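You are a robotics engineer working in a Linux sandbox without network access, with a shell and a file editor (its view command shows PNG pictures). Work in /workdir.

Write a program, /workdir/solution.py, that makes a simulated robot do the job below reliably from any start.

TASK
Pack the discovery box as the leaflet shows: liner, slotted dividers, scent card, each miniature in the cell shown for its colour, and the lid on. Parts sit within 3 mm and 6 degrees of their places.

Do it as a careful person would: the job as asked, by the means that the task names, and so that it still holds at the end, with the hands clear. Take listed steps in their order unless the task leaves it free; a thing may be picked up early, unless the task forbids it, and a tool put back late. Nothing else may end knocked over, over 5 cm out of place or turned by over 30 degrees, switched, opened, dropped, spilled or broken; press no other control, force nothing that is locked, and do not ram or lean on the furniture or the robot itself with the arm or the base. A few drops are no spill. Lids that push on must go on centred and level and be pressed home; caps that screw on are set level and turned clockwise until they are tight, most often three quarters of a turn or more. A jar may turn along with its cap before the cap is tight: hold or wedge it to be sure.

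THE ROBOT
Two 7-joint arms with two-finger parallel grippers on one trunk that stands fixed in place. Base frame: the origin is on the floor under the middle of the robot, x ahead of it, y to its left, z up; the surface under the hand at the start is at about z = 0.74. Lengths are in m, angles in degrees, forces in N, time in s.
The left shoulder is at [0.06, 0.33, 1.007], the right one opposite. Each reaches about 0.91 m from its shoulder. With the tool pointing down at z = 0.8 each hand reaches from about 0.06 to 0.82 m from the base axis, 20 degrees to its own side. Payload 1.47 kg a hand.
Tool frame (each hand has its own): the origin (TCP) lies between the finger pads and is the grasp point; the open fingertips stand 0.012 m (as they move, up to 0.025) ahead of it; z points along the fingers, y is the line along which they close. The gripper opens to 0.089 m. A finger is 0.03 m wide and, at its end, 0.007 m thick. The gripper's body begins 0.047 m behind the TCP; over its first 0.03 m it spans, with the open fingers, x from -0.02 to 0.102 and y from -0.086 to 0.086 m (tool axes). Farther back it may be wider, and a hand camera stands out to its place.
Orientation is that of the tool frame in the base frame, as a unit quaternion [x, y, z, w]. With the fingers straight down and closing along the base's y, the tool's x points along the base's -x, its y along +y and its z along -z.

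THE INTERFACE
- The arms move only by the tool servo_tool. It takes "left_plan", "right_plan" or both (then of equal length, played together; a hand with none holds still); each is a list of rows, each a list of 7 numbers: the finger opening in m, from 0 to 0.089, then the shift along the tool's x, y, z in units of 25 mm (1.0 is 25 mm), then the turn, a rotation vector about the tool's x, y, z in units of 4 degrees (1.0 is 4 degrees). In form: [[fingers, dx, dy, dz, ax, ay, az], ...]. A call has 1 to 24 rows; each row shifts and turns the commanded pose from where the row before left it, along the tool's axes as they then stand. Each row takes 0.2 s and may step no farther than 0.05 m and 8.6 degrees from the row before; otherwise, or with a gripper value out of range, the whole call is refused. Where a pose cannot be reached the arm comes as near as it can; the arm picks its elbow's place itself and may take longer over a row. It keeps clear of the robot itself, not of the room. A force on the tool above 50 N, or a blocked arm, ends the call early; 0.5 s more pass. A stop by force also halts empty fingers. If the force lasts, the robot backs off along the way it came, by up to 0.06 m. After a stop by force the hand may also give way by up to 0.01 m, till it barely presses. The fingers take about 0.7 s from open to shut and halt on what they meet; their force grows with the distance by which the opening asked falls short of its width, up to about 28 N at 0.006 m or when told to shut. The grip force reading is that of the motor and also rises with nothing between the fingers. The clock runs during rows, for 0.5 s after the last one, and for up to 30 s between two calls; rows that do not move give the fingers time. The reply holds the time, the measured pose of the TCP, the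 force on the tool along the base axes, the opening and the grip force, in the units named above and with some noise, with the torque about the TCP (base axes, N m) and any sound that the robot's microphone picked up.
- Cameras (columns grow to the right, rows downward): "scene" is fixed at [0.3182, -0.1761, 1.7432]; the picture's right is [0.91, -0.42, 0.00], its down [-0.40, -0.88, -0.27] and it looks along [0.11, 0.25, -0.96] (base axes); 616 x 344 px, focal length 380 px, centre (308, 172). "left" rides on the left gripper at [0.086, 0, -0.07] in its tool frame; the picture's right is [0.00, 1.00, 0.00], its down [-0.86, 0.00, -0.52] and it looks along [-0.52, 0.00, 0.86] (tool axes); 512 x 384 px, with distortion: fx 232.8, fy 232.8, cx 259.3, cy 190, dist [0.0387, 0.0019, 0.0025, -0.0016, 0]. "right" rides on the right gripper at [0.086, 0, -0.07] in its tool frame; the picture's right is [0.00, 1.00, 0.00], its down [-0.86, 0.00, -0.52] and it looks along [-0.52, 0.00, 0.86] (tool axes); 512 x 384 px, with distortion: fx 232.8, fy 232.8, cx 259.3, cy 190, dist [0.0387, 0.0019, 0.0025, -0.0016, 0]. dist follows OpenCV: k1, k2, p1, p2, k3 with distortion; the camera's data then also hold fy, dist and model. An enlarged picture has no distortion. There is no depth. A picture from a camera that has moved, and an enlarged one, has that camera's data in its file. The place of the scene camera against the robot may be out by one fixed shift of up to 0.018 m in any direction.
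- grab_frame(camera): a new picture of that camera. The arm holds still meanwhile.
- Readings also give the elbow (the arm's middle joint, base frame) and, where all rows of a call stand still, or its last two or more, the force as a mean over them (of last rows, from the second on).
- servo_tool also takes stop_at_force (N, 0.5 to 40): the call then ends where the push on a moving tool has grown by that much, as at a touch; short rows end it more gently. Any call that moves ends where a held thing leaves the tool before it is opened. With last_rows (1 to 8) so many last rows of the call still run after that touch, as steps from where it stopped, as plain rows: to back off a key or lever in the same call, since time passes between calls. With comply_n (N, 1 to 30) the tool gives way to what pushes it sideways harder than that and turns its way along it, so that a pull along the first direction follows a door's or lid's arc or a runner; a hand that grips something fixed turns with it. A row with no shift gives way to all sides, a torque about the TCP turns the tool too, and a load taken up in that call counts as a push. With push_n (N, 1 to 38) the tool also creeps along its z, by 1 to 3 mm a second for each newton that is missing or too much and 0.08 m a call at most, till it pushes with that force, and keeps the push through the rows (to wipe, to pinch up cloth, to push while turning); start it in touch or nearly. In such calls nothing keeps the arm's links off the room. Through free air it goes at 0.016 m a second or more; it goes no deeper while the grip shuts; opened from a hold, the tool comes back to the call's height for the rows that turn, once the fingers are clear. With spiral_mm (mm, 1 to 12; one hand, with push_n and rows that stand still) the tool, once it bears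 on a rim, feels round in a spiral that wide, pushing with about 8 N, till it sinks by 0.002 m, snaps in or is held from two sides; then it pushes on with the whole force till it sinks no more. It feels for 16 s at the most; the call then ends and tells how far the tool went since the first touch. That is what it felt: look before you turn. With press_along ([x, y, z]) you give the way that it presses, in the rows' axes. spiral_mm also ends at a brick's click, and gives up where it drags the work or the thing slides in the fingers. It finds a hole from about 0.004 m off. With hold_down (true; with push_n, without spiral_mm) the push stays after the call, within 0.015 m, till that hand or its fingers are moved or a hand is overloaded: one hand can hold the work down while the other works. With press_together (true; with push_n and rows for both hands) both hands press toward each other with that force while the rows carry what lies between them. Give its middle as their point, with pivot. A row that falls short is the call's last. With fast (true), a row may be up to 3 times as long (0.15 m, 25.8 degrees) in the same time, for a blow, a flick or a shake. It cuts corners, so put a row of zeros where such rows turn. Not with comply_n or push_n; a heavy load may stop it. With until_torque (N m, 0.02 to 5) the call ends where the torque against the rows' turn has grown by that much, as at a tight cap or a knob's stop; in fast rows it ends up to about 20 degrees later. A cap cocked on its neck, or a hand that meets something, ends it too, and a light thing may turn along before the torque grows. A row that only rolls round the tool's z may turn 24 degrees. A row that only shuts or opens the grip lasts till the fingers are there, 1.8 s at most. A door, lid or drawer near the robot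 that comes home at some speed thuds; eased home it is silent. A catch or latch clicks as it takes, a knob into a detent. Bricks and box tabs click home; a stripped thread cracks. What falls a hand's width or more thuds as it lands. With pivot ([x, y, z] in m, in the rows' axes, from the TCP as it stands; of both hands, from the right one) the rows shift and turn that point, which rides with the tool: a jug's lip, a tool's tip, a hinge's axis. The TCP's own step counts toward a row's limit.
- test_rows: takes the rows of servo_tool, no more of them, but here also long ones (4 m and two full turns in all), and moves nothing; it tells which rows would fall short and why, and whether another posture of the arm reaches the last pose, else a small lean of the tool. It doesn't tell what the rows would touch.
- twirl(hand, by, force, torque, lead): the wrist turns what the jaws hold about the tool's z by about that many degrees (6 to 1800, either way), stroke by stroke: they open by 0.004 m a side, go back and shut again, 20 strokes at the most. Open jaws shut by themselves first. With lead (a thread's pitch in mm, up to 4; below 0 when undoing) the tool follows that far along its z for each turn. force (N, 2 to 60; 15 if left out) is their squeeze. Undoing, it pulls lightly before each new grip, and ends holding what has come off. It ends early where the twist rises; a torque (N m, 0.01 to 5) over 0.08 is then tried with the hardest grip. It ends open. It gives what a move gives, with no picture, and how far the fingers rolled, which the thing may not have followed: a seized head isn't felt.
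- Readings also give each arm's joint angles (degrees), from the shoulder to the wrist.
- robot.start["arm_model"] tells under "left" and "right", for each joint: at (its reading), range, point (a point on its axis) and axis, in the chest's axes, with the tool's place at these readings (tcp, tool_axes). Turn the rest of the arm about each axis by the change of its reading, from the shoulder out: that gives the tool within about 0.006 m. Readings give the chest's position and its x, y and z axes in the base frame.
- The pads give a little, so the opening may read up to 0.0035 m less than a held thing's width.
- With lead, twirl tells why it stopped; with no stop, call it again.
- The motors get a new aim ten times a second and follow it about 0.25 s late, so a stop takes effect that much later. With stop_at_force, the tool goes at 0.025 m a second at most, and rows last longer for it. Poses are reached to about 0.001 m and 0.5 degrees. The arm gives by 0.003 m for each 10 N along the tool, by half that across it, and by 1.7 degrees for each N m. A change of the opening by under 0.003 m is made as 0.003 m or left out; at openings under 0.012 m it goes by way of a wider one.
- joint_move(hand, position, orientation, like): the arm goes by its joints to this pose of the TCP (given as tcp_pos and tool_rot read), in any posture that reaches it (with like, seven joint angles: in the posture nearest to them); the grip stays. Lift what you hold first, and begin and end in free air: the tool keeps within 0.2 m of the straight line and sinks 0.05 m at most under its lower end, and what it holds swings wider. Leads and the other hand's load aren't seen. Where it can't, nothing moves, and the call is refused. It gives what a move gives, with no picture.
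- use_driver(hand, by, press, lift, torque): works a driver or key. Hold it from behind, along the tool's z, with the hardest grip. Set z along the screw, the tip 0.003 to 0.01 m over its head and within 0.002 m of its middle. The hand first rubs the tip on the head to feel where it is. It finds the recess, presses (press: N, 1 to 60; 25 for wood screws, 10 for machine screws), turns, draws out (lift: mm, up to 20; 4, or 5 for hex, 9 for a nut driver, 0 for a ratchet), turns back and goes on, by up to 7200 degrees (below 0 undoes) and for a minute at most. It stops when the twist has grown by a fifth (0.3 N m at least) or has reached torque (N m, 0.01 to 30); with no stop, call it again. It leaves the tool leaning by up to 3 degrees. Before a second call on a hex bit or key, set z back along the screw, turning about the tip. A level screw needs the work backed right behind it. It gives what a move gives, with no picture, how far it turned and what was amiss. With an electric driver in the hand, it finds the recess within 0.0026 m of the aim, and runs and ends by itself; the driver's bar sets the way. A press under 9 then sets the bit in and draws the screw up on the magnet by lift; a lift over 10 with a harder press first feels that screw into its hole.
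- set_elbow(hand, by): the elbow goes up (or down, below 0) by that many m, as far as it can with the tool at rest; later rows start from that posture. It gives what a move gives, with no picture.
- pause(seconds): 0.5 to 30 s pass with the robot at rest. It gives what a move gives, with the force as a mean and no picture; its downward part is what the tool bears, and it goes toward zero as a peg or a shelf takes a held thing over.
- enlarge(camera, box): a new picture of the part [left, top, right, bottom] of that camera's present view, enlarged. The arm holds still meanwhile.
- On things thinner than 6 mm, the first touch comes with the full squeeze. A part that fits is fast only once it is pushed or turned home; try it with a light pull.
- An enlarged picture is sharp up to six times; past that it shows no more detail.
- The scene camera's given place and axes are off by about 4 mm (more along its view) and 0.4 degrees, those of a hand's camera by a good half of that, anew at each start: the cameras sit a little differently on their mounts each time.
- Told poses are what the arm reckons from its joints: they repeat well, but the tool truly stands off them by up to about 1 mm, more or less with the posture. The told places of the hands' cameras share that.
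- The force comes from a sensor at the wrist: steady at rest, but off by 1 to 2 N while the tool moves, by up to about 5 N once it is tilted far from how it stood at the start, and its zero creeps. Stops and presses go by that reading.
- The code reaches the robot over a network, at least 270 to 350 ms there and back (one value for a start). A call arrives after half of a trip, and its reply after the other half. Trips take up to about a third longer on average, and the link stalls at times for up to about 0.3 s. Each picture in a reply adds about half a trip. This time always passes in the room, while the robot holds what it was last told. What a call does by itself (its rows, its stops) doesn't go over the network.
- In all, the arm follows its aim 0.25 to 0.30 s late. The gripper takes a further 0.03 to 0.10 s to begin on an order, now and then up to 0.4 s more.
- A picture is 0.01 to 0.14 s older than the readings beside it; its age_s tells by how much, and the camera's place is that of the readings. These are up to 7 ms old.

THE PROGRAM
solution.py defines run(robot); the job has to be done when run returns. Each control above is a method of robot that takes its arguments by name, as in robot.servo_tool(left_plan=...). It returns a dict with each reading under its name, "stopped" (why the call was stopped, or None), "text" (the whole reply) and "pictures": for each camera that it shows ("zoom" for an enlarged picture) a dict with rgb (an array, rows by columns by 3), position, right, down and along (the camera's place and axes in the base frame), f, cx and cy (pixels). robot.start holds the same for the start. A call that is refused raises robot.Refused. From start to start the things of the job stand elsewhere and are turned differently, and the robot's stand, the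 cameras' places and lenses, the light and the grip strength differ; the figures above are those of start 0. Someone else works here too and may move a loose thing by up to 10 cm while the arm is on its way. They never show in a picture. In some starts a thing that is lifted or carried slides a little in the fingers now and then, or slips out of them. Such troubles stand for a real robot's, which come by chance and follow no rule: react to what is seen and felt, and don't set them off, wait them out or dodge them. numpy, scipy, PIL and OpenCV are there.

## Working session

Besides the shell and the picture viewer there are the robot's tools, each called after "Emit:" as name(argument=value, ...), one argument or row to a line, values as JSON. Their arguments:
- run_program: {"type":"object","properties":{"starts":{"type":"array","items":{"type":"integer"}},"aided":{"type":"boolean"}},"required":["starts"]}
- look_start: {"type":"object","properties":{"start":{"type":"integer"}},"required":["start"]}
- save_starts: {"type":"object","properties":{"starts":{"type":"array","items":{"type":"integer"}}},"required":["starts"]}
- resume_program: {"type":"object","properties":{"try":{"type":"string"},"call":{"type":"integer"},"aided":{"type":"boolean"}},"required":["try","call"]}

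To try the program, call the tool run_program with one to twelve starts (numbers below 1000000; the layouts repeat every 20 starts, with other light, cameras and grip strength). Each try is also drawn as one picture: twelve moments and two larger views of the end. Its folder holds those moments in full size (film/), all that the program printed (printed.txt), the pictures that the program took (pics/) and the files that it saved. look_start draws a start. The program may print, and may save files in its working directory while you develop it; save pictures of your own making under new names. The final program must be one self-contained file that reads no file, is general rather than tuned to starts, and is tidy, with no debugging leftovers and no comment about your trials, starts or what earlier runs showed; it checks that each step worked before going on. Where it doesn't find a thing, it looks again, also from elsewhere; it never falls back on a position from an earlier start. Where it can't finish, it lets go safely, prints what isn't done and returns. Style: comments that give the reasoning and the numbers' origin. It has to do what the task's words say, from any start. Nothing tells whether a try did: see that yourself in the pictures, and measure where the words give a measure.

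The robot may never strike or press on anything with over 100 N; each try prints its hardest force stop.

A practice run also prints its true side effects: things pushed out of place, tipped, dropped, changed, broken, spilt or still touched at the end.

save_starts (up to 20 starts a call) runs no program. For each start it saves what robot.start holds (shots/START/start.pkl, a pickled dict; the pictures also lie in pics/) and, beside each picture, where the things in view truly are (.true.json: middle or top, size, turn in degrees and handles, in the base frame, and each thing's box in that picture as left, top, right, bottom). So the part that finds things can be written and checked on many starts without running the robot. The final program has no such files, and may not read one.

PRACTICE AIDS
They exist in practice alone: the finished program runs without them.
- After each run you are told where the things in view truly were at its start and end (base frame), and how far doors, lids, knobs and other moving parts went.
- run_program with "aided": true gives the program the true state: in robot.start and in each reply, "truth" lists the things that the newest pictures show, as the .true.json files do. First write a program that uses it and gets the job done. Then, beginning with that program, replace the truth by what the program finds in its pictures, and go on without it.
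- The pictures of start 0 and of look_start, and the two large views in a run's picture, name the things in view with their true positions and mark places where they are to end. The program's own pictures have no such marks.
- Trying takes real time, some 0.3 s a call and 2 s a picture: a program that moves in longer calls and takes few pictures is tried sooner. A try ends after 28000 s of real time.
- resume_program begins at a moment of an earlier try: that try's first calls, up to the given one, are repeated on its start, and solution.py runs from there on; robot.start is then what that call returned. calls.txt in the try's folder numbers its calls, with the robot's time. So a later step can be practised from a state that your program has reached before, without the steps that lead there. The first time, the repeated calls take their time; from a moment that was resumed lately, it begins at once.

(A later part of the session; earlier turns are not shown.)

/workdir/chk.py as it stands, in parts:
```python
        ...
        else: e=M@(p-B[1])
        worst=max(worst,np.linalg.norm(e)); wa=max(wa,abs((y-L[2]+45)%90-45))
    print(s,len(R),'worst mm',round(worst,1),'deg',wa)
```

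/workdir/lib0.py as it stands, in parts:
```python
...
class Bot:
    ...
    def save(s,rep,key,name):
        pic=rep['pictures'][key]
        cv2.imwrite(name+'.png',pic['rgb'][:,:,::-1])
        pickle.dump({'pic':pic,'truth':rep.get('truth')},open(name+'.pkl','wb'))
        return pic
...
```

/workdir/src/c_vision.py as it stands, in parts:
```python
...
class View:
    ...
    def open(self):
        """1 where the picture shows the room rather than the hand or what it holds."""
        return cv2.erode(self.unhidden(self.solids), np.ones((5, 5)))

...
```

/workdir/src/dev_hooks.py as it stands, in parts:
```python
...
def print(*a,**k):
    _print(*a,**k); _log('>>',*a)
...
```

```bash
cd /workdir && sed -i 's/worst=max(worst,np.linalg.norm(e));/worst=max(worst,np.linalg.norm(e)); (np.linalg.norm(e)>1.6) and print("    ",n,e.round(1));/' chk.py && python chk.py; sed -n 760,1200p src/e_job.py
```

```text
     c [ 1.9 -0.1]
1202 16 worst mm 1.9 deg 1.0
     5 [ 1.5 -0.9]
1203 16 worst mm 1.8 deg 2.0
     0 [ 1.  -1.3]
1208 16 worst mm 1.7 deg 1.0
     5 [-0.8  1.5]
1209 16 worst mm 1.7 deg 3.0
     c [-1.5 -0.4]
     T [ 2.1 -0.8]
1210 15 worst mm 2.2 deg 2.0
1213 16 worst mm 1.3 deg 2.0
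     c [2.6 1. ]
1214 9 worst mm 2.8 deg 3.0
1218 16 worst mm 1.4 deg 1.0
     T [-1.5 -1.7]
1207 16 worst mm 2.2 deg 1.0
     c [ 1.5 -0.6]
     T [-0.5 -2.2]
1211 14 worst mm 2.2 deg 1.0
     0 [0.2 1.8]
     4 [0.3 1.6]
1212 16 worst mm 1.8 deg 2.0
1200 16 worst mm 1.3 deg 2.0
        start = upright(*middle, np.degrees(np.arctan2(T[1, 0], T[0, 0])))
        support, _ = self.floor_under(self.card)
        relief, options = Relief(self.table, things), []
        # The mat grips it so well that the flat of the fingers always rides over it.
        clings = self.mat.inset(self.card.corners()).max() > 0 and not is_aslant(self.card)
        first = [stroke for stroke in STROKES
                 if (stroke.gap or not clings) and cheapest(self.pushes(stroke, [start]))[0] < np.inf]
        for route in relief.routes(start, support, first, most):
            cost = cheapest(self.scoops(route[-1][1][-1] @ inverse(start) @ T, [support, *things], 4))[0]
            if cost < np.inf:
                # Only the first stroke has to work as it is; the rest is planned anew after it.
                costs = [2 + cheapest(self.pushes(*leg))[0] for leg in route]
                cost += costs[0] + np.minimum(costs[1:], 12).sum()
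            options += [(cost, route)] if cost < np.inf else []
            if len(options) == 6:
                break
        if not options:
            return None
        stroke, poses = (route := cheapest(options)[1])[0]
        poses[:, 2, 3] = TABLE + relief.at(apply(start, stroke.points[0, 2:11])).max()
        return route


# ---------------------------------------------------------------- the job

# The seats leave 0.5 to 1 of play, about what the arm errs by: where it is blocked, try beside.
# The camera is least sure along the tool's x, so that way comes first.
NUDGES = np.array([(0, 0), (0, 0), (-0.8, 0), (0.8, 0), (0, 0.8), (0, -0.8), (-1.6, 0), (1.6, 0),
                   (1.2, 1.2), (-1.2, -1.2), (1.2, -1.2), (-1.2, 1.2)])


class Packer(CardPlanner):
    def pick(self, arm, thing, grip):
        """Come down with the fingers 4.5 clear on each side, shut them and lift."""
        T, width = thing.pose @ grip, thing.shape.span(grip)
        up = unit(Z - T[2, 1] * T[:3, 1])  # as near to the vertical as the pads allow
        top = max(thing.corners()[:, 2].max(), TABLE + 62)  # nothing else stands higher than that
        hover = max(top + 8 - apply(T, hand_points(OPEN if width > 50 else width))[:, 2].min(), 20)
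        self.go(arm, pose(hover * up) @ T, opening=width + 9)
        thing.settled, thing.taken_from = False, thing.pose
        beyond = thing.shape.beyond(grip)
        if arm.feel_to(T, 4, 2.5) > 2:
            arm.mishaps.append(T)
            arm.move(pose(hover * up) @ T)
            raise Trouble(f"the fingers met something above the {thing.name}")
        if beyond:
            arm.feel_to(T @ pose((0, 0, beyond)), 2, 0.6)
        arm.grip(0)
        # The opening reads true to 0.4 on a plate, so it also tells if a second one came along.
        if not -3.5 < arm.gap - width < min(1.5, width / 2) or arm.gap < 0.5:
            arm.mishaps.append(T)
            arm.grip(max(arm.gap, width) + 8)
            arm.move(pose(hover * up) @ T)
            raise Trouble(f"the fingers missed the {thing.name}")
        # The pads centre and square it; only the hand's error along them stays.
        error = inverse(arm.pose) @ T
        arm.take(thing, pose(error[:3, 3] * (1, 0, 1), turn_of(error) * Y) @ inverse(grip))
        if arm.feel_to(raised(arm.aim, 20), 10, 4):
            raise Trouble(f"the {thing.name} did not come free")

    def hand_over(self, giver, seat):
        """Pass a plate to the other hand for a better grip. Returns that arm."""
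        thing, shape = giver.load, giver.load.shape
        taker, = (arm for arm in self.arms if arm is not giver)
        self.go(giver, raised(giver.aim, max(CARRY - giver.aim[2, 3], 0)))
        if giver.load_width > 20:  # held by its edges it may have tipped, and its face shows well
            view = giver.picture(thing.corners(8))
            thing.pose = fit([view], shape, thing.pose, (1.5, 0.5, 1.5, 8, 3, 0.5),
                             giver.pose @ pose((0, 0, finger_tip(giver.gap)))).pose
            if slots_show([view], shape, thing.pose) < -0.1:
                thing.pose = thing.pose @ shape.upside_down
        cost, *poses = cheapest(self.meetings(giver, taker, seat))
        if cost == np.inf:
            raise Trouble(f"the other hand has no room to take the {thing.name}")
        self.go(giver, poses[0])
        T = giver.pose @ inverse(poses[0]) @ poses[1]
        grip, ready = inverse(thing.pose) @ T, T @ pose((0, 0, -45))
        taker.mishaps.append(T)
        self.travel(taker, ready, opening=16)
        if taker.feel_to(T, 3, 2.5) < 2:
            taker.grip(0)
        if not 0.5 < taker.gap < 4:
            taker.grip(16)
            taker.move(ready)
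            giver.grip(0)
            raise Trouble(f"the {taker.side} hand missed the {thing.name}")
        taker.mishaps.pop()
        giver.let_go(taker)
        taker.take(thing, inverse(grip))
        giver.grip(giver.gap + 10)
        giver.move(giver.aim @ pose((0, 0, -60)))
        self.park(giver)
        taker.untwist()  # its wrist is nearly straight here, and rows may bend it back the wrong way
        return taker

    def release(self, arm, carrier):
        arm.let_go(carrier)
        arm.grip(arm.gap + 6.5)
        arm.move(raised(arm.aim, 30))

    def set_down(self, arm, place):
        thing = arm.load

        def at(height):
            return raised(place, height) @ inverse(thing.local)
        self.go(arm, at(70))
        if arm.feel_to(at(16), 4, 4):  # it may hang lower than is known, but not by that much
            arm.move(at(70))
            self.bare = self.bare[np.linalg.norm(self.bare - place[:3, 3], axis=1) > 70]
            raise Trouble(f"the spot for the {thing.name} is not free")
        arm.feel_to(at(-8), 3, 1)
        self.release(arm, None)
        thing.pose, thing.settled = place, tilt_of(place) < 1

    def put_aside(self, arm):
        """Set the load down, the way it hangs, on whatever free spot the hand reaches, or else
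        where it came from."""
        thing, grip = arm.load, inverse(arm.load.local)
        attitudes = [np.eye(4)]
        if isinstance(thing.shape, Miniature):
            attitudes += [thing.shape.lying @ upright(yaw=90 * k) for k in range(4)]
        places = [(self.effort(arm, thing, place, grip) + tilt_of(place) / 30, place)
                  for spot in self.free_spots(thing, 12) for heading in range(0, 360, 30)
                  for place in upright(*spot, heading) @ attitudes]
        self.set_down(arm, cheapest(places + [(20, thing.taken_from)])[1])

    def shove(self, plate, arm, tools, gap=0):
        """Push a fallen plate with the fingers, which meet it at the second of the tool poses. They
        feel for the floor and then aim 1.2 below the plate's upper face, so that they hardly drag the
        rack along. The flat of the shut ones needs 1.8, or it rides over the card."""
        self.go(arm, raised(tools[0], 65), opening=gap)
        if not arm.feel_to(raised(tools[0], 10), 4, 4):
            arm.settle()
            arm.feel_to(raised(tools[0], -5), 2, 0.7)
        height = arm.pose[2, 3] - tools[0][2, 3]
        # Stopped higher than the plate's middle, they stand on it and would only slide over it.
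        if -4 < height < max(plate.shape.width + 1.5, plate.middle[2] - tools[0][2, 3] + finger_tip(gap) - 3):
            aim = height + plate.shape.width - (1.2 if gap else 1.8)
            arm.play([raised(T, aim) for T in (tools[0], *tools)], stop_at_force=15)
            plate.pose = arm.pose @ inverse(raised(tools[1], height)) @ plate.pose
        else:
            arm.mishaps.append(tools[0])
        arm.move(raised(arm.aim, 65))

    def unhook(self, divider):
        """Squeeze one end of a caught divider against its neighbour. That lifts its lower edge askew
        out of the slot, and when the fingers open it slides down flat. Against the taller card it can
        stay standing, but it is 15 longer: a finger that passes the card's end sweeps it away."""
        middle = upright(*divider.middle[:2], self.floor_under(divider)[1], yaw_of(self.rack.pose))
        _, arm, T, x = cheapest((self.strain(arm, T), arm, T, x) for arm in self.arms for yaw in (0, 180)
                                for x in (-38, 38) for T in [middle @ tool_down((x, 0, finger_tip(45)), yaw)])
        self.go(arm, raised(T, 65), opening=45)
        if not arm.feel_to(raised(T, 6), 4, 4):
            arm.feel_to(raised(T, -4), 2, 0.7)
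            arm.grip(0)
            arm.grip(50)
            if [plate for plate in self.plates if plate.carrier is self.rack] == [self.card]:
                arm.move(*(pose(middle[:3, :3] @ (23 * np.sign(x), y, 3)) @ T for y in (0, -45)))
        arm.move(raised(arm.aim, 65))

    def scoop(self, arm, grip, poses):
        """Returns whether the hand has got the card. The fingers shut as the lift begins, or the
        card would slide down the lower pad."""
        self.go(arm, raised(poses[0], 60), opening=SCOOP_GAP)
        if not arm.feel_to(poses[0], 4, 4) and arm.feel_to(poses[1], 3, 2) < 2:
            arm.play(poses[2:], opening=0)
        if 0.5 < arm.gap < 3:
            arm.take(self.card, inverse(grip))
        else:
            print("The fingers did not get under the scent card.")
            arm.mishaps.append(poses[1])
            arm.move(arm.aim @ upright(z=-28))
        arm.move(raised(arm.aim, 40))
        return arm.load is not None

    def measure_flat_card(self):
        """It may be up to 20 from where it was meant to go."""
        views, T = self.look_round(self.card.middle, 220, 85, 2), self.card.pose
        result = fit(views, CARD, T, (8, 1, 8, 1.5, 7, 1.5), T @ upright(z=CARD.height / 2))
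        if result.matched < 0.75:
            raise Trouble("the scent card has not gone where it was pushed")
        self.card.pose = result.pose

    def clear_away(self, thing):
        """Move a miniature or the lid to a free spot."""
        (self.locate if thing is self.lid else self.locate_miniature)(thing, self.arms)
        cost, arm, grip = cheapest((self.effort(arm, thing, thing.pose, grip) + lean / 50, arm, grip)
                                   for arm in self.arms for lean in thing.shape.leans
                                   for grip in thing.shape.grips(lean))
        if cost == np.inf:
            raise Lost(f"the {thing.name} is in the way and out of reach")
        self.pick(arm, thing, grip)
        self.put_aside(arm)

    def rescue_card(self):
        """Get the card from lying flat into a hand. Returns that arm."""
        # The cameras are calibrated by now, so a new chart is good to 2.
        chart = TableMap(self.overview(), *WORKPLACE)
        self.table = Thing("table", *chart.slab("wood", True, 42, 0))
        beside_box = self.on_table(chart.points) & (self.box.inset(chart.points) < 0)
        self.mat = Thing("mat", *chart.slab("mat", beside_box, 18, 2))
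        fixed = [self.rack, self.mat, self.box, self.liner, self.leaflet]
        movable = [self.lid, *self.miniatures.values()]
        for thing in movable:
            self.spot(thing, chart, self.things[:5], thing.shape.turns)
        for _ in range(25):
            cost, *scoop = cheapest(self.scoops(self.card.pose, [self.table, *fixed, *movable], 2))
            if cost < np.inf:
                if self.scoop(*scoop):
                    return scoop[0]
            elif route := self.route(fixed + movable, 5) or self.route(fixed, 9):
                track = np.vstack([apply(T, stroke.points[0]) for stroke, poses in route for T in poses])
                self.bare = self.bare[spatial.distance.cdist(self.bare, track).min(1) > 60]
                blocking = max(movable, key=lambda thing: thing.inset(track).max())
                if blocking.inset(track).max() > -8:
                    self.clear_away(blocking)
                    continue
                self.shove(self.card, *cheapest(self.pushes(*route[0]))[1:], gap=route[0][0].gap)
            else:
                break
            self.measure_flat_card()
        raise Lost("the scent card lies flat and cannot be pushed to an edge")

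    def line_up(self, arm, seat, doubtful):
        """Hover over the seat and measure both it and the load. Returns the seat as it is used."""
        thing, shape = arm.load, arm.load.shape
        for _ in range(3):
            cost, turned = self.best_seat(arm, shape, inverse(thing.local), seat)
            if cost == np.inf:
                raise Trouble(f"the seat of the {thing.name} is out of this hand's reach")

            def hover():  # 10 over the card's top
                foot = self.base.pose @ turned
                return raised(foot, TABLE + 72 - foot[2, 3]) @ inverse(thing.local)
            self.go(arm, hover() @ pose(shape.peek))
            arm.settle()
            result, view = self.fit_base(arm)
            # A poor fit is only believed where it agrees with what was known.
            if result.matched > (0.6 if is_near(result.pose, self.base.pose, 2.5, 2) else 0.8):
                self.base.pose = result.pose
                self.measure_held(arm, view if shape.wide else self.view_of_load(arm), doubtful)
                arm.move(hover())
                return turned
            self.locate(self.base, self.arms)
        raise Trouble(f"the {self.base.name} does not show under the {thing.name}")

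    def lower(self, arm, home):
        """Feel down along the seat's own axis; a box with one corner on the mat leans by over a
        degree. Returns how far above home the load has stopped."""
        shape, axis = arm.load.shape, self.base.pose[:3, 2]
        stop = shape.stop_short(inverse(arm.load.local))

        def at(height):
            return pose(height * axis) @ home

        def height():
            return (arm.pose[:3, 3] - home[:3, 3]) @ axis

        def tipped(unloaded):
            """If only the liner's far wall meets the rim, 1.6 N tip it in the fingers. That is too
            little for a stop, but shows in the mean force at rest."""
            arm.settle()
            return arm.force[2] - unloaded[2] > 1
        arm.move(at(shape.mouth + 10))
        arm.settle()
        unloaded = arm.force
        if arm.feel_to(at(shape.mouth - 6), 4, 0.8) or (arm.load is self.liner and tipped(unloaded)):
            return height()
        if arm.feel_to(at(max(stop, 4)), 5, 2) < 1.5:
            for force in (shape.push, shape.push + 3):
                if height() > stop + 2:
                    arm.feel_to(at(stop or -6), force, 0.7)
        return height()

    def insert(self, arm, seat):
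        """Set the load into its seat, and let go if it has got there."""
        thing, shape = arm.load, arm.load.shape
        for attempt, nudge in enumerate(NUDGES * (1.5 if shape.wide else 1)):
            if attempt % 4 == 3:  # the load may hide the very edge that would show the error
                self.locate(self.base, self.arms)
            turned = self.line_up(arm, seat, doubtful=attempt > 1)
            height = self.lower(arm, self.base.pose @ turned @ inverse(thing.local) @ upright(*nudge))
            # What is well in is pushed the rest of the way: if it were wedged, pulling it out
            # would lift its seat. The mat lies 4 under the box's floor, so without a floor the
            # box has been moved.
            if -3 < height < max(shape.loose, 2.5) and (shape.wide or self.fit_base(arm)[0].matched > 0.6):
                self.release(arm, self.base)
                thing.local = turned
                if shape.loose and height > 2:
                    self.press(arm, thing, height)
                return
            # A slide in the fingers runs nearly along the camera's line of sight and is easily
            # missed, but where the load has met the rim or the floor tells how low it hangs.
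            slid = height - shape.mouth if height > shape.mouth - 3.5 else height if height < 14 else 0
            thing.pose = raised(thing.pose, -slid)
            arm.feel_to(pose((shape.mouth + 10 + slid - height) * self.base.pose[:3, 2]) @ arm.aim, 10, 4)
        raise Trouble(f"the {thing.name} does not go in")

    def press(self, arm, thing, height):
        """Push a thing home with shut fingers, harder if it stays more than 2 proud."""
        grip = min(thing.shape.grips(0), key=lambda grip: sum(difference(thing.pose @ grip, arm.aim)))
        T = raised(thing.pose @ grip, thing.shape.reach_down(grip))
        for force in (5, 10, 15):
            arm.move(raised(T, height + 12), opening=0)
            arm.feel_to(raised(T, -6), force, 1)
            height = arm.pose[2, 3] - T[2, 3]
            arm.move(raised(T, height + 30))
            if height < 2:
                break
        if not -3 < height < 15:  # it is not in its seat, or only loosely
            thing.ride_on(None)
            raise Trouble(f"the {thing.name} has not gone home")
        if height > 2.5:
            raise Lost(f"the {thing.name} is stuck {height:.0f} mm proud")

    def is_seated(self, shape, T, seat):
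        """Whether T is within 2.5 mm and 5 degrees of a seat, one way round or another."""
        return any(is_near(T, self.base.pose @ seat @ upright(yaw=turn), 2.5, 5)
                   for turn in range(0, 360, 360 // shape.symmetry))

    def fetch(self, thing, seat):
        """Find a thing and take it, with a grip that will do for its seat. Returns the arm, or
        None if the thing is found in its seat."""
        for _ in range(5):
            arms = self.likely_arms(thing, seat)
            if thing.carrier is self.rack:
                self.locate_in_rack(thing, arms)
            elif isinstance(thing.shape, Miniature):
                self.locate_miniature(thing, arms)
            elif thing.settled and thing not in self.plates:
                self.locate(thing, arms)
            else:
                self.locate_fallen(thing, seat)
            if self.is_seated(thing.shape, thing.pose, seat):
                thing.ride_on(self.base)
                return None
            # A card that leans where no hand gets at its faces is pushed free like a flat one.
            if thing is self.card and thing.carrier is None and (
                    lies_flat(thing) or cheapest(self.fallen_plans(thing, thing.pose, seat))[0] > 15):
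                return self.rescue_card()
            if thing.shape.slotted and thing.carrier is None:
                if self.is_caught(thing):
                    self.unhook(thing)
                    continue
                cost, *shift = cheapest(self.shifts(thing, seat))
                if cost < cheapest(self.fallen_plans(thing, thing.pose, seat))[0]:
                    self.shove(thing, *shift)
                    continue
            arm, grip, place = self.plan(thing, seat)
            self.pick(arm, thing, grip)
            if place is None:
                return arm
            self.set_down(arm, place)
        raise Trouble(f"the {thing.name} gives no grip that suits its seat")

    def pack(self, thing, seat):
        """Fetch a thing and set it into its seat, starting afresh after each trouble."""
        for _ in range(8):
            try:
                for arm in self.arms:
                    # A plate is hard to pick up again, but an arm only unwinds with an empty hand.
                    if arm.load and (arm.load not in self.plates or arm.twist > 150):
                        self.put_aside(arm)
                arm = thing.carrier if thing.carrier in self.arms else self.fetch(thing, seat)
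                for _ in range(2):
                    if arm and thing in self.plates and not thing.shape.suits(inverse(thing.local)):
                        arm = self.hand_over(arm, seat)
                if arm:
                    self.insert(arm, seat)
                return
            except Lost:
                raise
            except Trouble as trouble:
                print(f"Trouble: {trouble}.")
        raise Lost(f"the {thing.name} could not be packed")

    def prepare(self):
        """Find everything, read the leaflet and calibrate. Returns the cells' colours."""
        for arm in self.arms[::-1]:
            self.park(arm)
        if self.survey() and self.survey(40) and (missing := self.survey(-40)):
            raise Lost(f"not found: {', '.join(missing)}")
        colours = insist(self.read_leaflet)
        for arm in self.arms[::-1]:
            insist(self.calibrate, arm)
        return colours

    def check_cells(self, colours):
        """Look into the box and pack again any miniature whose cap does not show in its cell."""
        views = self.look_round(self.liner.middle + 30 * Z, 230, 70, 3)
        for colour, cell in zip(colours, CELLS):
            thing = self.miniatures[colour]
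            if cap_shows(views, colour, thing.pose) < 0.5:
                print(f"The {thing.name} does not show in its cell; looking again.")
                thing.ride_on(None)
                self.pack(thing, upright(*cell))

    def pack_level(self, thing, seat):
        """Pack the liner or the lid and look at it. Either only gets down and lies level if all
        its walls have gone past the rim below, and then it is centred to 1."""
        self.pack(thing, seat)
        result = fit(self.look_round(thing.middle, 250, 85, 2), thing.shape, thing.pose, thing.shape.spread)
        off = inverse(self.base.pose @ seat) @ result.pose
        if result.matched < 0.75 or not -4 < off[2, 3] < 3 or tilt_of(off) > 2:
            thing.ride_on(None)
            raise Trouble(f"the {thing.name} does not show in its place")

    def work(self):
        colours = self.prepare()
        insist(self.locate, self.box, self.arms)
        # The box takes the liner either way round; the card's side goes where it is easy to reach.
        seats = [upright(yaw=yaw) @ upright(0, -Liner.offset, Box.floor) for yaw in (0, 180)]
        insist(self.pack_level, self.liner, min(seats, key=lambda seat: min(
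            self.strain(self.left, self.box.pose @ seat @ upright(0, 56) @ grip)
            for grip in CARD.grips(0))))
        # From now on the liner is what is measured, and the box goes with it.
        self.liner.ride_on(None)
        self.box.ride_on(self.liner)
        self.base = self.liner
        # Once filled it hides its pocket, so it is taken not to turn by more than 45 degrees.
        self.liner.shape.guesses = (0,)
        self.liner.shape.turns = yaw_of(self.liner.pose) + np.arange(-44, 45, 4)
        half = Liner.pitch / 2
        seats = (upright(0, half), upright(0, -half), upright(half, yaw=90), upright(-half, yaw=90),
                 upright(0, np.mean(Liner.pocket)))
        for plate, seat in zip(self.plates, seats):
            self.pack(plate, seat)
        for colour, cell in zip(colours, CELLS):
            self.pack(self.miniatures[colour], upright(*cell))
        self.check_cells(colours)
        insist(self.pack_level, self.lid, upright(0, Liner.offset, Box.height - Box.floor))

    def unpacked(self):
        liner = [] if self.base is self.liner else [self.liner]
        return liner + [thing for thing in (*self.plates, *self.miniatures.values(), self.lid)
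                        if thing.carrier is not self.liner]

    def withdraw(self):
        """Leave with empty hands, well clear of everything. A load that no spot takes is lowered
        until it touches, and let go there."""
        for arm in sorted(self.arms, key=lambda arm: not arm.load):
```

```bash
cd /workdir && sed -n 100,300p src/b_shapes.py; sed -n 1200,1240p src/e_job.py
```

```text
        return True

    def stop_short(self, grip):
        """How far above home the fingers have to let go of it."""
        return 0

    def pinch(self, tips, yaw, lean=0.0):
        """The tool pose that has the middle of the fingertips at `tips`."""
        return tool_down(tips, yaw, lean) @ pose((0, 0, -finger_tip(self.width)))


class Box(Shape):
    half, height, wall, floor = (58.5, 61.4), 30.0, 3.0, 3.5
    extent = block((-58.5, 58.5), (-61.4, 61.4), (0, 30))
    solids = walls((-57.5, 57.5, -60.4, 60.4), (-55.8, 55.8, -58.7, 58.7), 29)
    pattern = [(0.6, "maroon", 18, square_ring(45, 58)), (0.4, "maroon", 18, square_ring(0, 30)),
               (-0.7, "maroon", 18, square_ring(66, 76)), (-1, "gold", 40, square_ring(0, 20))]

    def outline(self, eye):
        def side(k, eye):
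            out, r = self.half[1 - k % 2], 1.0
            top, inner = self.height - r, out - self.wall
            if eye[1] > out:
                return edge((-52, out - r, r), (52, out - r, r), Z, "maroon", radius=r)
            return (edge((-54, out - r, top), (54, out - r, top), -Y - Z, "maroon", radius=r)
                    + edge((-50, inner, self.floor), (50, inner, self.floor), Y, "any", 0, step=5))
        return four_sides(eye, side)


class Liner(Shape):
    """Origin under the middle of the nine cells; the card's pocket is on the +y side."""
    height, inner, groove_end, pitch, width = 40.0, 48.5, 51.5, 33.0, 6.0
    pocket = (54.2, 57.5)
    offset = 2.9  # from the cells' middle to the middle of the outer walls
    extent = block((-54.5, 54.5), (-54.5, 60.3), (0, 40))
    solids = walls((-54.2, 54.2, -54.2, 60), (-48.8, 48.8, -48.8, 48.8), 39.7)
    pattern = [(1.2, "white", 41, square_ring(50, 55)), (-0.7, "white", 41, square_ring(0, 35)),
               (-0.5, "white", 41, square_ring(62, 70))]
    guesses, symmetry, colours, leans = (0, 90, 180, 270), 1, ["white"], (0, 20, 35)
    mouth, peek, wide, loose = Box.height - Box.floor, (-40, 0, 0), True, 9

    def outline(self, eye):
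        top, inner = self.height, self.inner

        def side(k, eye):
            edges = []
            for a, b in ((-46, -20), (-13, 13), (20, 46)):
                edges += edge((a, inner, top), (b, inner, top), Y, "light")
            for x in (-self.pitch / 2, self.pitch / 2):
                edges += edge((x - 1, self.groove_end, top), (x + 1, self.groove_end, top), Y, "light")
                if eye[1] < 0 and abs(eye[0] - x) < -0.6 * eye[1]:
                    for s in (-1, 1):
                        edges += edge((x + 1.4 * s, inner, 5), (x + 1.4 * s, inner, 34), s * X,
                                      "light", step=5)
            if k == 0:
                for y, inward in zip(self.pocket, (-Y, Y)):
                    edges += edge((-46, y, top), (46, y, top), inward, "light")
            return edges
        return four_sides(eye, side)

    def grips(self, lean):
        """By the middle of a plain wall, deep enough to hold it level even if it slides."""
        return [upright(yaw=wall) @ self.pinch((0, -self.groove_end, self.height - 18), yaw, lean)
                for wall in (-90, 0, 90) for yaw in (0, 180)]

    def suits(self, grip):
        """On less than 4 of the pads, its weight tips it."""
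        return self.reach_down(grip) > 9

    def stop_short(self, grip):
        """The outer finger stays 1 over the box's rim."""
        return max(self.reach_down(grip) - (self.height - self.mouth - 1), 0)


CELLS = [(x * Liner.pitch, y * Liner.pitch) for y in (1, 0, -1) for x in (-1, 0, 1)]


class Plate(Shape):
    """A divider or the card, standing on edge along x. A divider is `slotted` from above (1) or
    from below (-1). The fingers reach `depth` down it; their pads begin 5 from the tips."""
    guesses, least_upright = (0,), 0.0

    def __init__(self, length, width, height, depth, colour, channel, slotted=0, peek=(0, 0, 0)):
        self.length, self.width, self.height, self.depth = length, width, height, depth
        self.colour, self.channel, self.slotted, self.peek = colour, channel, slotted, peek
        self.extent = block((-length / 2, length / 2), (-width / 2, width / 2), (0, height))
        self.solids = [self.extent + [[0.3], [-0.3]]]
        self.colours = ["charcoal" if colour == "black" else colour]
        self.upside_down = pose((0, 0, height), (180, 0, 0))
        self.loose = 28 if slotted else 0  # then a divider is 12 into its grooves

    def grid(self, margin):
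        """Points all over its face and so far beyond its edges."""
        x, z = np.meshgrid(np.linspace(-1, 1, 13) * (self.length / 2 + margin),
                           np.linspace(-margin, self.height + margin, 5))
        return np.dstack([x, 0 * x, z])

    @cached_property
    def marks(self):
        """Its colour on its face, and another one 4 beyond its edges."""
        rim = np.vstack([self.grid(4)[[0, -1]].reshape(-1, 3), self.grid(4)[:, [0, -1]].reshape(-1, 3)])
        return [(1, *self.colours, self.grid(-2.5).reshape(-1, 3)), (-0.7, *self.colours, rim)]

    def outline(self, eye):
        low, high = self.extent
        middle = (low + high) / 2
        edges = []
        for axis in range(3):
            i, j = [k for k in range(3) if k != axis]
            for si, sj in itertools.product((0, 1), repeat=2):
                start = middle.copy()
                start[i], start[j] = self.extent[si, i], self.extent[sj, j]
                outward, end = np.sign(start - middle), start.copy()
                facing = ((eye - start) * outward > 0).sum()
                if axis != 1 and facing == 1:
                    start[axis], end[axis] = low[axis] + 1.5, high[axis] - 1.5
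                    edges += edge(start, end, -outward, self.channel, step=1.5)
                elif axis == 1 and facing and abs(eye[1]) < 15:
                    # Seen edge-on, only these short edges tell where it ends, so they count often.
                    start[1], end[1] = -0.1, 0.1
                    look = (self.channel, 1) if facing == 1 else ("any", 0)
                    edges += 12 * edge(start, end, -outward, *look)
        return [e for e in edges if abs(abs(e[0]) - Liner.pitch / 2) > 3.5]

    def grips(self, lean):
        return [self.pinch((0, 0, self.height - self.depth), yaw) for yaw in (0, 180)]

    def top_grips(self):
        """Shallower ones along its upper edge, for where there is less room."""
        return [self.pinch((x, 0, self.height - 12), yaw) for x in (0, -20, 20) for yaw in (0, 180)]

    def fallen_grips(self):
        """By its faces from all round; a divider, which is stiff, also across its long edges near
        one end, with the camera on that side so that it sees the rest."""
        grips = self.grips(0) + self.top_grips()
        end, top = self.length / 2 - 10, self.height - 9
        places = [(end, top, 45), (end, top, 70), (end, self.height / 2, 90), (end, 9, 110),
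                  (end, 9, 135), (end, 9, 160), (20, 10, 180), (0, 10, 180)]
        for (x, z, lean), side, turn in itertools.product(places, (0, 180), (0, 180)):
            grips.append(upright(yaw=side) @ self.pinch((x, 0, z), 0, lean) @ upright(yaw=turn))
        for x, side, face, tilt, lean in itertools.product(
                (38, 22) if self.slotted else (), (0, 180), (-90, 90), (-20, 0, 20), (-25, 0, 25)):
            over = pose((x, 0, self.height / 2), (face + tilt, 0, 0))
            grips.append(upright(yaw=side) @ over @ tool_down((0, 0, 2), 180, lean)
                         @ pose((0, 0, -finger_tip(self.height))))
        return grips

    def span(self, grip):
        return self.width if abs(grip[1, 1]) > 0.7 else self.height

    def beyond(self, grip):
        """Across its edges, the fingers feel on down to what it lies on."""
        return 0 if self.span(grip) == self.width else 4 + self.height / 2 * abs(grip[1, 1])

    def suits(self, grip):
        return grip[2, 2] < -0.95 and abs(grip[0, 3]) < 28

    def stop_short(self, grip):
        """The fingers that hold a yellow divider do not fit between the black ones."""
        return self.reach_down(grip) if self.slotted < 0 else 0


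# A divider stands 26 out of the rack, and the card 18 out of its pocket.
BLACK_DIVIDER = Plate(102, 2, 36, 21, "black", "black", slotted=1)
YELLOW_DIVIDER = Plate(102, 2, 36, 17, "gold", "yellow", slotted=-1)
# It would not show against the white wall that it goes into, so it is measured beside it.
CARD = Plate(85, 1, 58, 17, "white", "light", peek=(0, 20, 0))


class Rack(Shape):
    """A wooden block on a wooden table: it is known by the plates that still stand in it."""
    extent = block((-63, 63), (-78, 78), (0, 22))
    bulk = [extent]
    slots = (-60, -30, 0, 30, 60)
    turns, guesses, symmetry = range(0, 360, 4), (0,), 1

    def __init__(self, stock):
        self.stock = stock

    @property
    def plates(self):
        return [(thing.shape, thing.local) for thing in self.stock
                if getattr(thing.carrier, "shape", None) is self]

    @property
    def solids(self):
        """The block counts as 2 lower, so that it hides no plate that has fallen on it."""
        return [self.extent - 2 * Z] + [plate.solids[0] + T[:3, 3] for plate, T in self.plates]

    @property
    def pattern(self):
        filled = {T[1, 3]: plate.colour for plate, T in self.plates}
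        terms = []
        for y in self.slots:
            colour, height = (filled[y], 35) if y in filled else ("black", 22)
            terms += [(0.4, colour, height, strips(0, 48, [y], 2)),
                      (-0.3, colour, height, strips(58, 66, [y], 4)),
                      (-0.15, colour, height, strips(0, 48, [y - 15, y + 15], 2))]
        return terms

    def outline(self, eye):
        for arm in sorted(self.arms, key=lambda arm: not arm.load):
            with contextlib.suppress(Trouble):
                if arm.load:
                    insist(self.put_aside, arm)
            with contextlib.suppress(Trouble):
                if arm.load:
                    arm.feel_to(raised(arm.aim, TABLE - arm.aim[2, 3]), 4, 4)
                    self.release(arm, None)
                self.park(arm)


def run(robot):
    packer = Packer(robot)
    try:
        packer.work()
        print("The box is packed and closed.")
    except (Trouble, robot.Refused) as trouble:
        names = ", ".join(thing.name for thing in packer.unpacked())
        print(f"Not done: {trouble}." + (f" Not packed: {names}." if names else ""))
    packer.withdraw()
```

```bash
cd /workdir && ls runs/085_start1214/pics/*.png | wc -l; python - <<'E'
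from PIL import Image
import glob
fs=sorted(glob.glob('runs/085_start1214/pics/*zoom.png'))
print(len(fs),[f[-12:-9] for f in fs])
fs=fs[-10:-4]
im=Image.new('RGB',(640*3,480*2))
for i,f in enumerate(fs):
    a=Image.open(f); a.thumbnail((640,480)); im.paste(a,((i%3)*640,(i//3)*480)); print(f,Image.open(f).size)
im.save('m.png')
E
```

```text
96
86 ['026', '030', '034', '038', '042', '045', '051', '055', '057', '061', '065', '069', '071', '082', '088', '097', '112', '114', '118', '128', '129', '140', '141', '149', '154', '162', '163', '171', '175', '184', '185', '192', '200', '209', '210', '217', '225', '233', '234', '246', '247', '254', '261', '269', '270', '277', '281', '289', '290', '297', '303', '310', '311', '319', '324', '331', '332', '335', '342', '347', '355', '356', '363', '368', '379', '380', '388', '393', '401', '402', '410', '416', '423', '424', '432', '436', '443', '444', '451', '457', '459', '462', '465', '473', '484', '486']
runs/085_start1214/pics/443_zoom.png (512, 384)
runs/085_start1214/pics/444_zoom.png (512, 384)
runs/085_start1214/pics/451_zoom.png (512, 384)
runs/085_start1214/pics/457_zoom.png (512, 384)
runs/085_start1214/pics/459_zoom.png (512, 384)
runs/085_start1214/pics/462_zoom.png (512, 384)
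```

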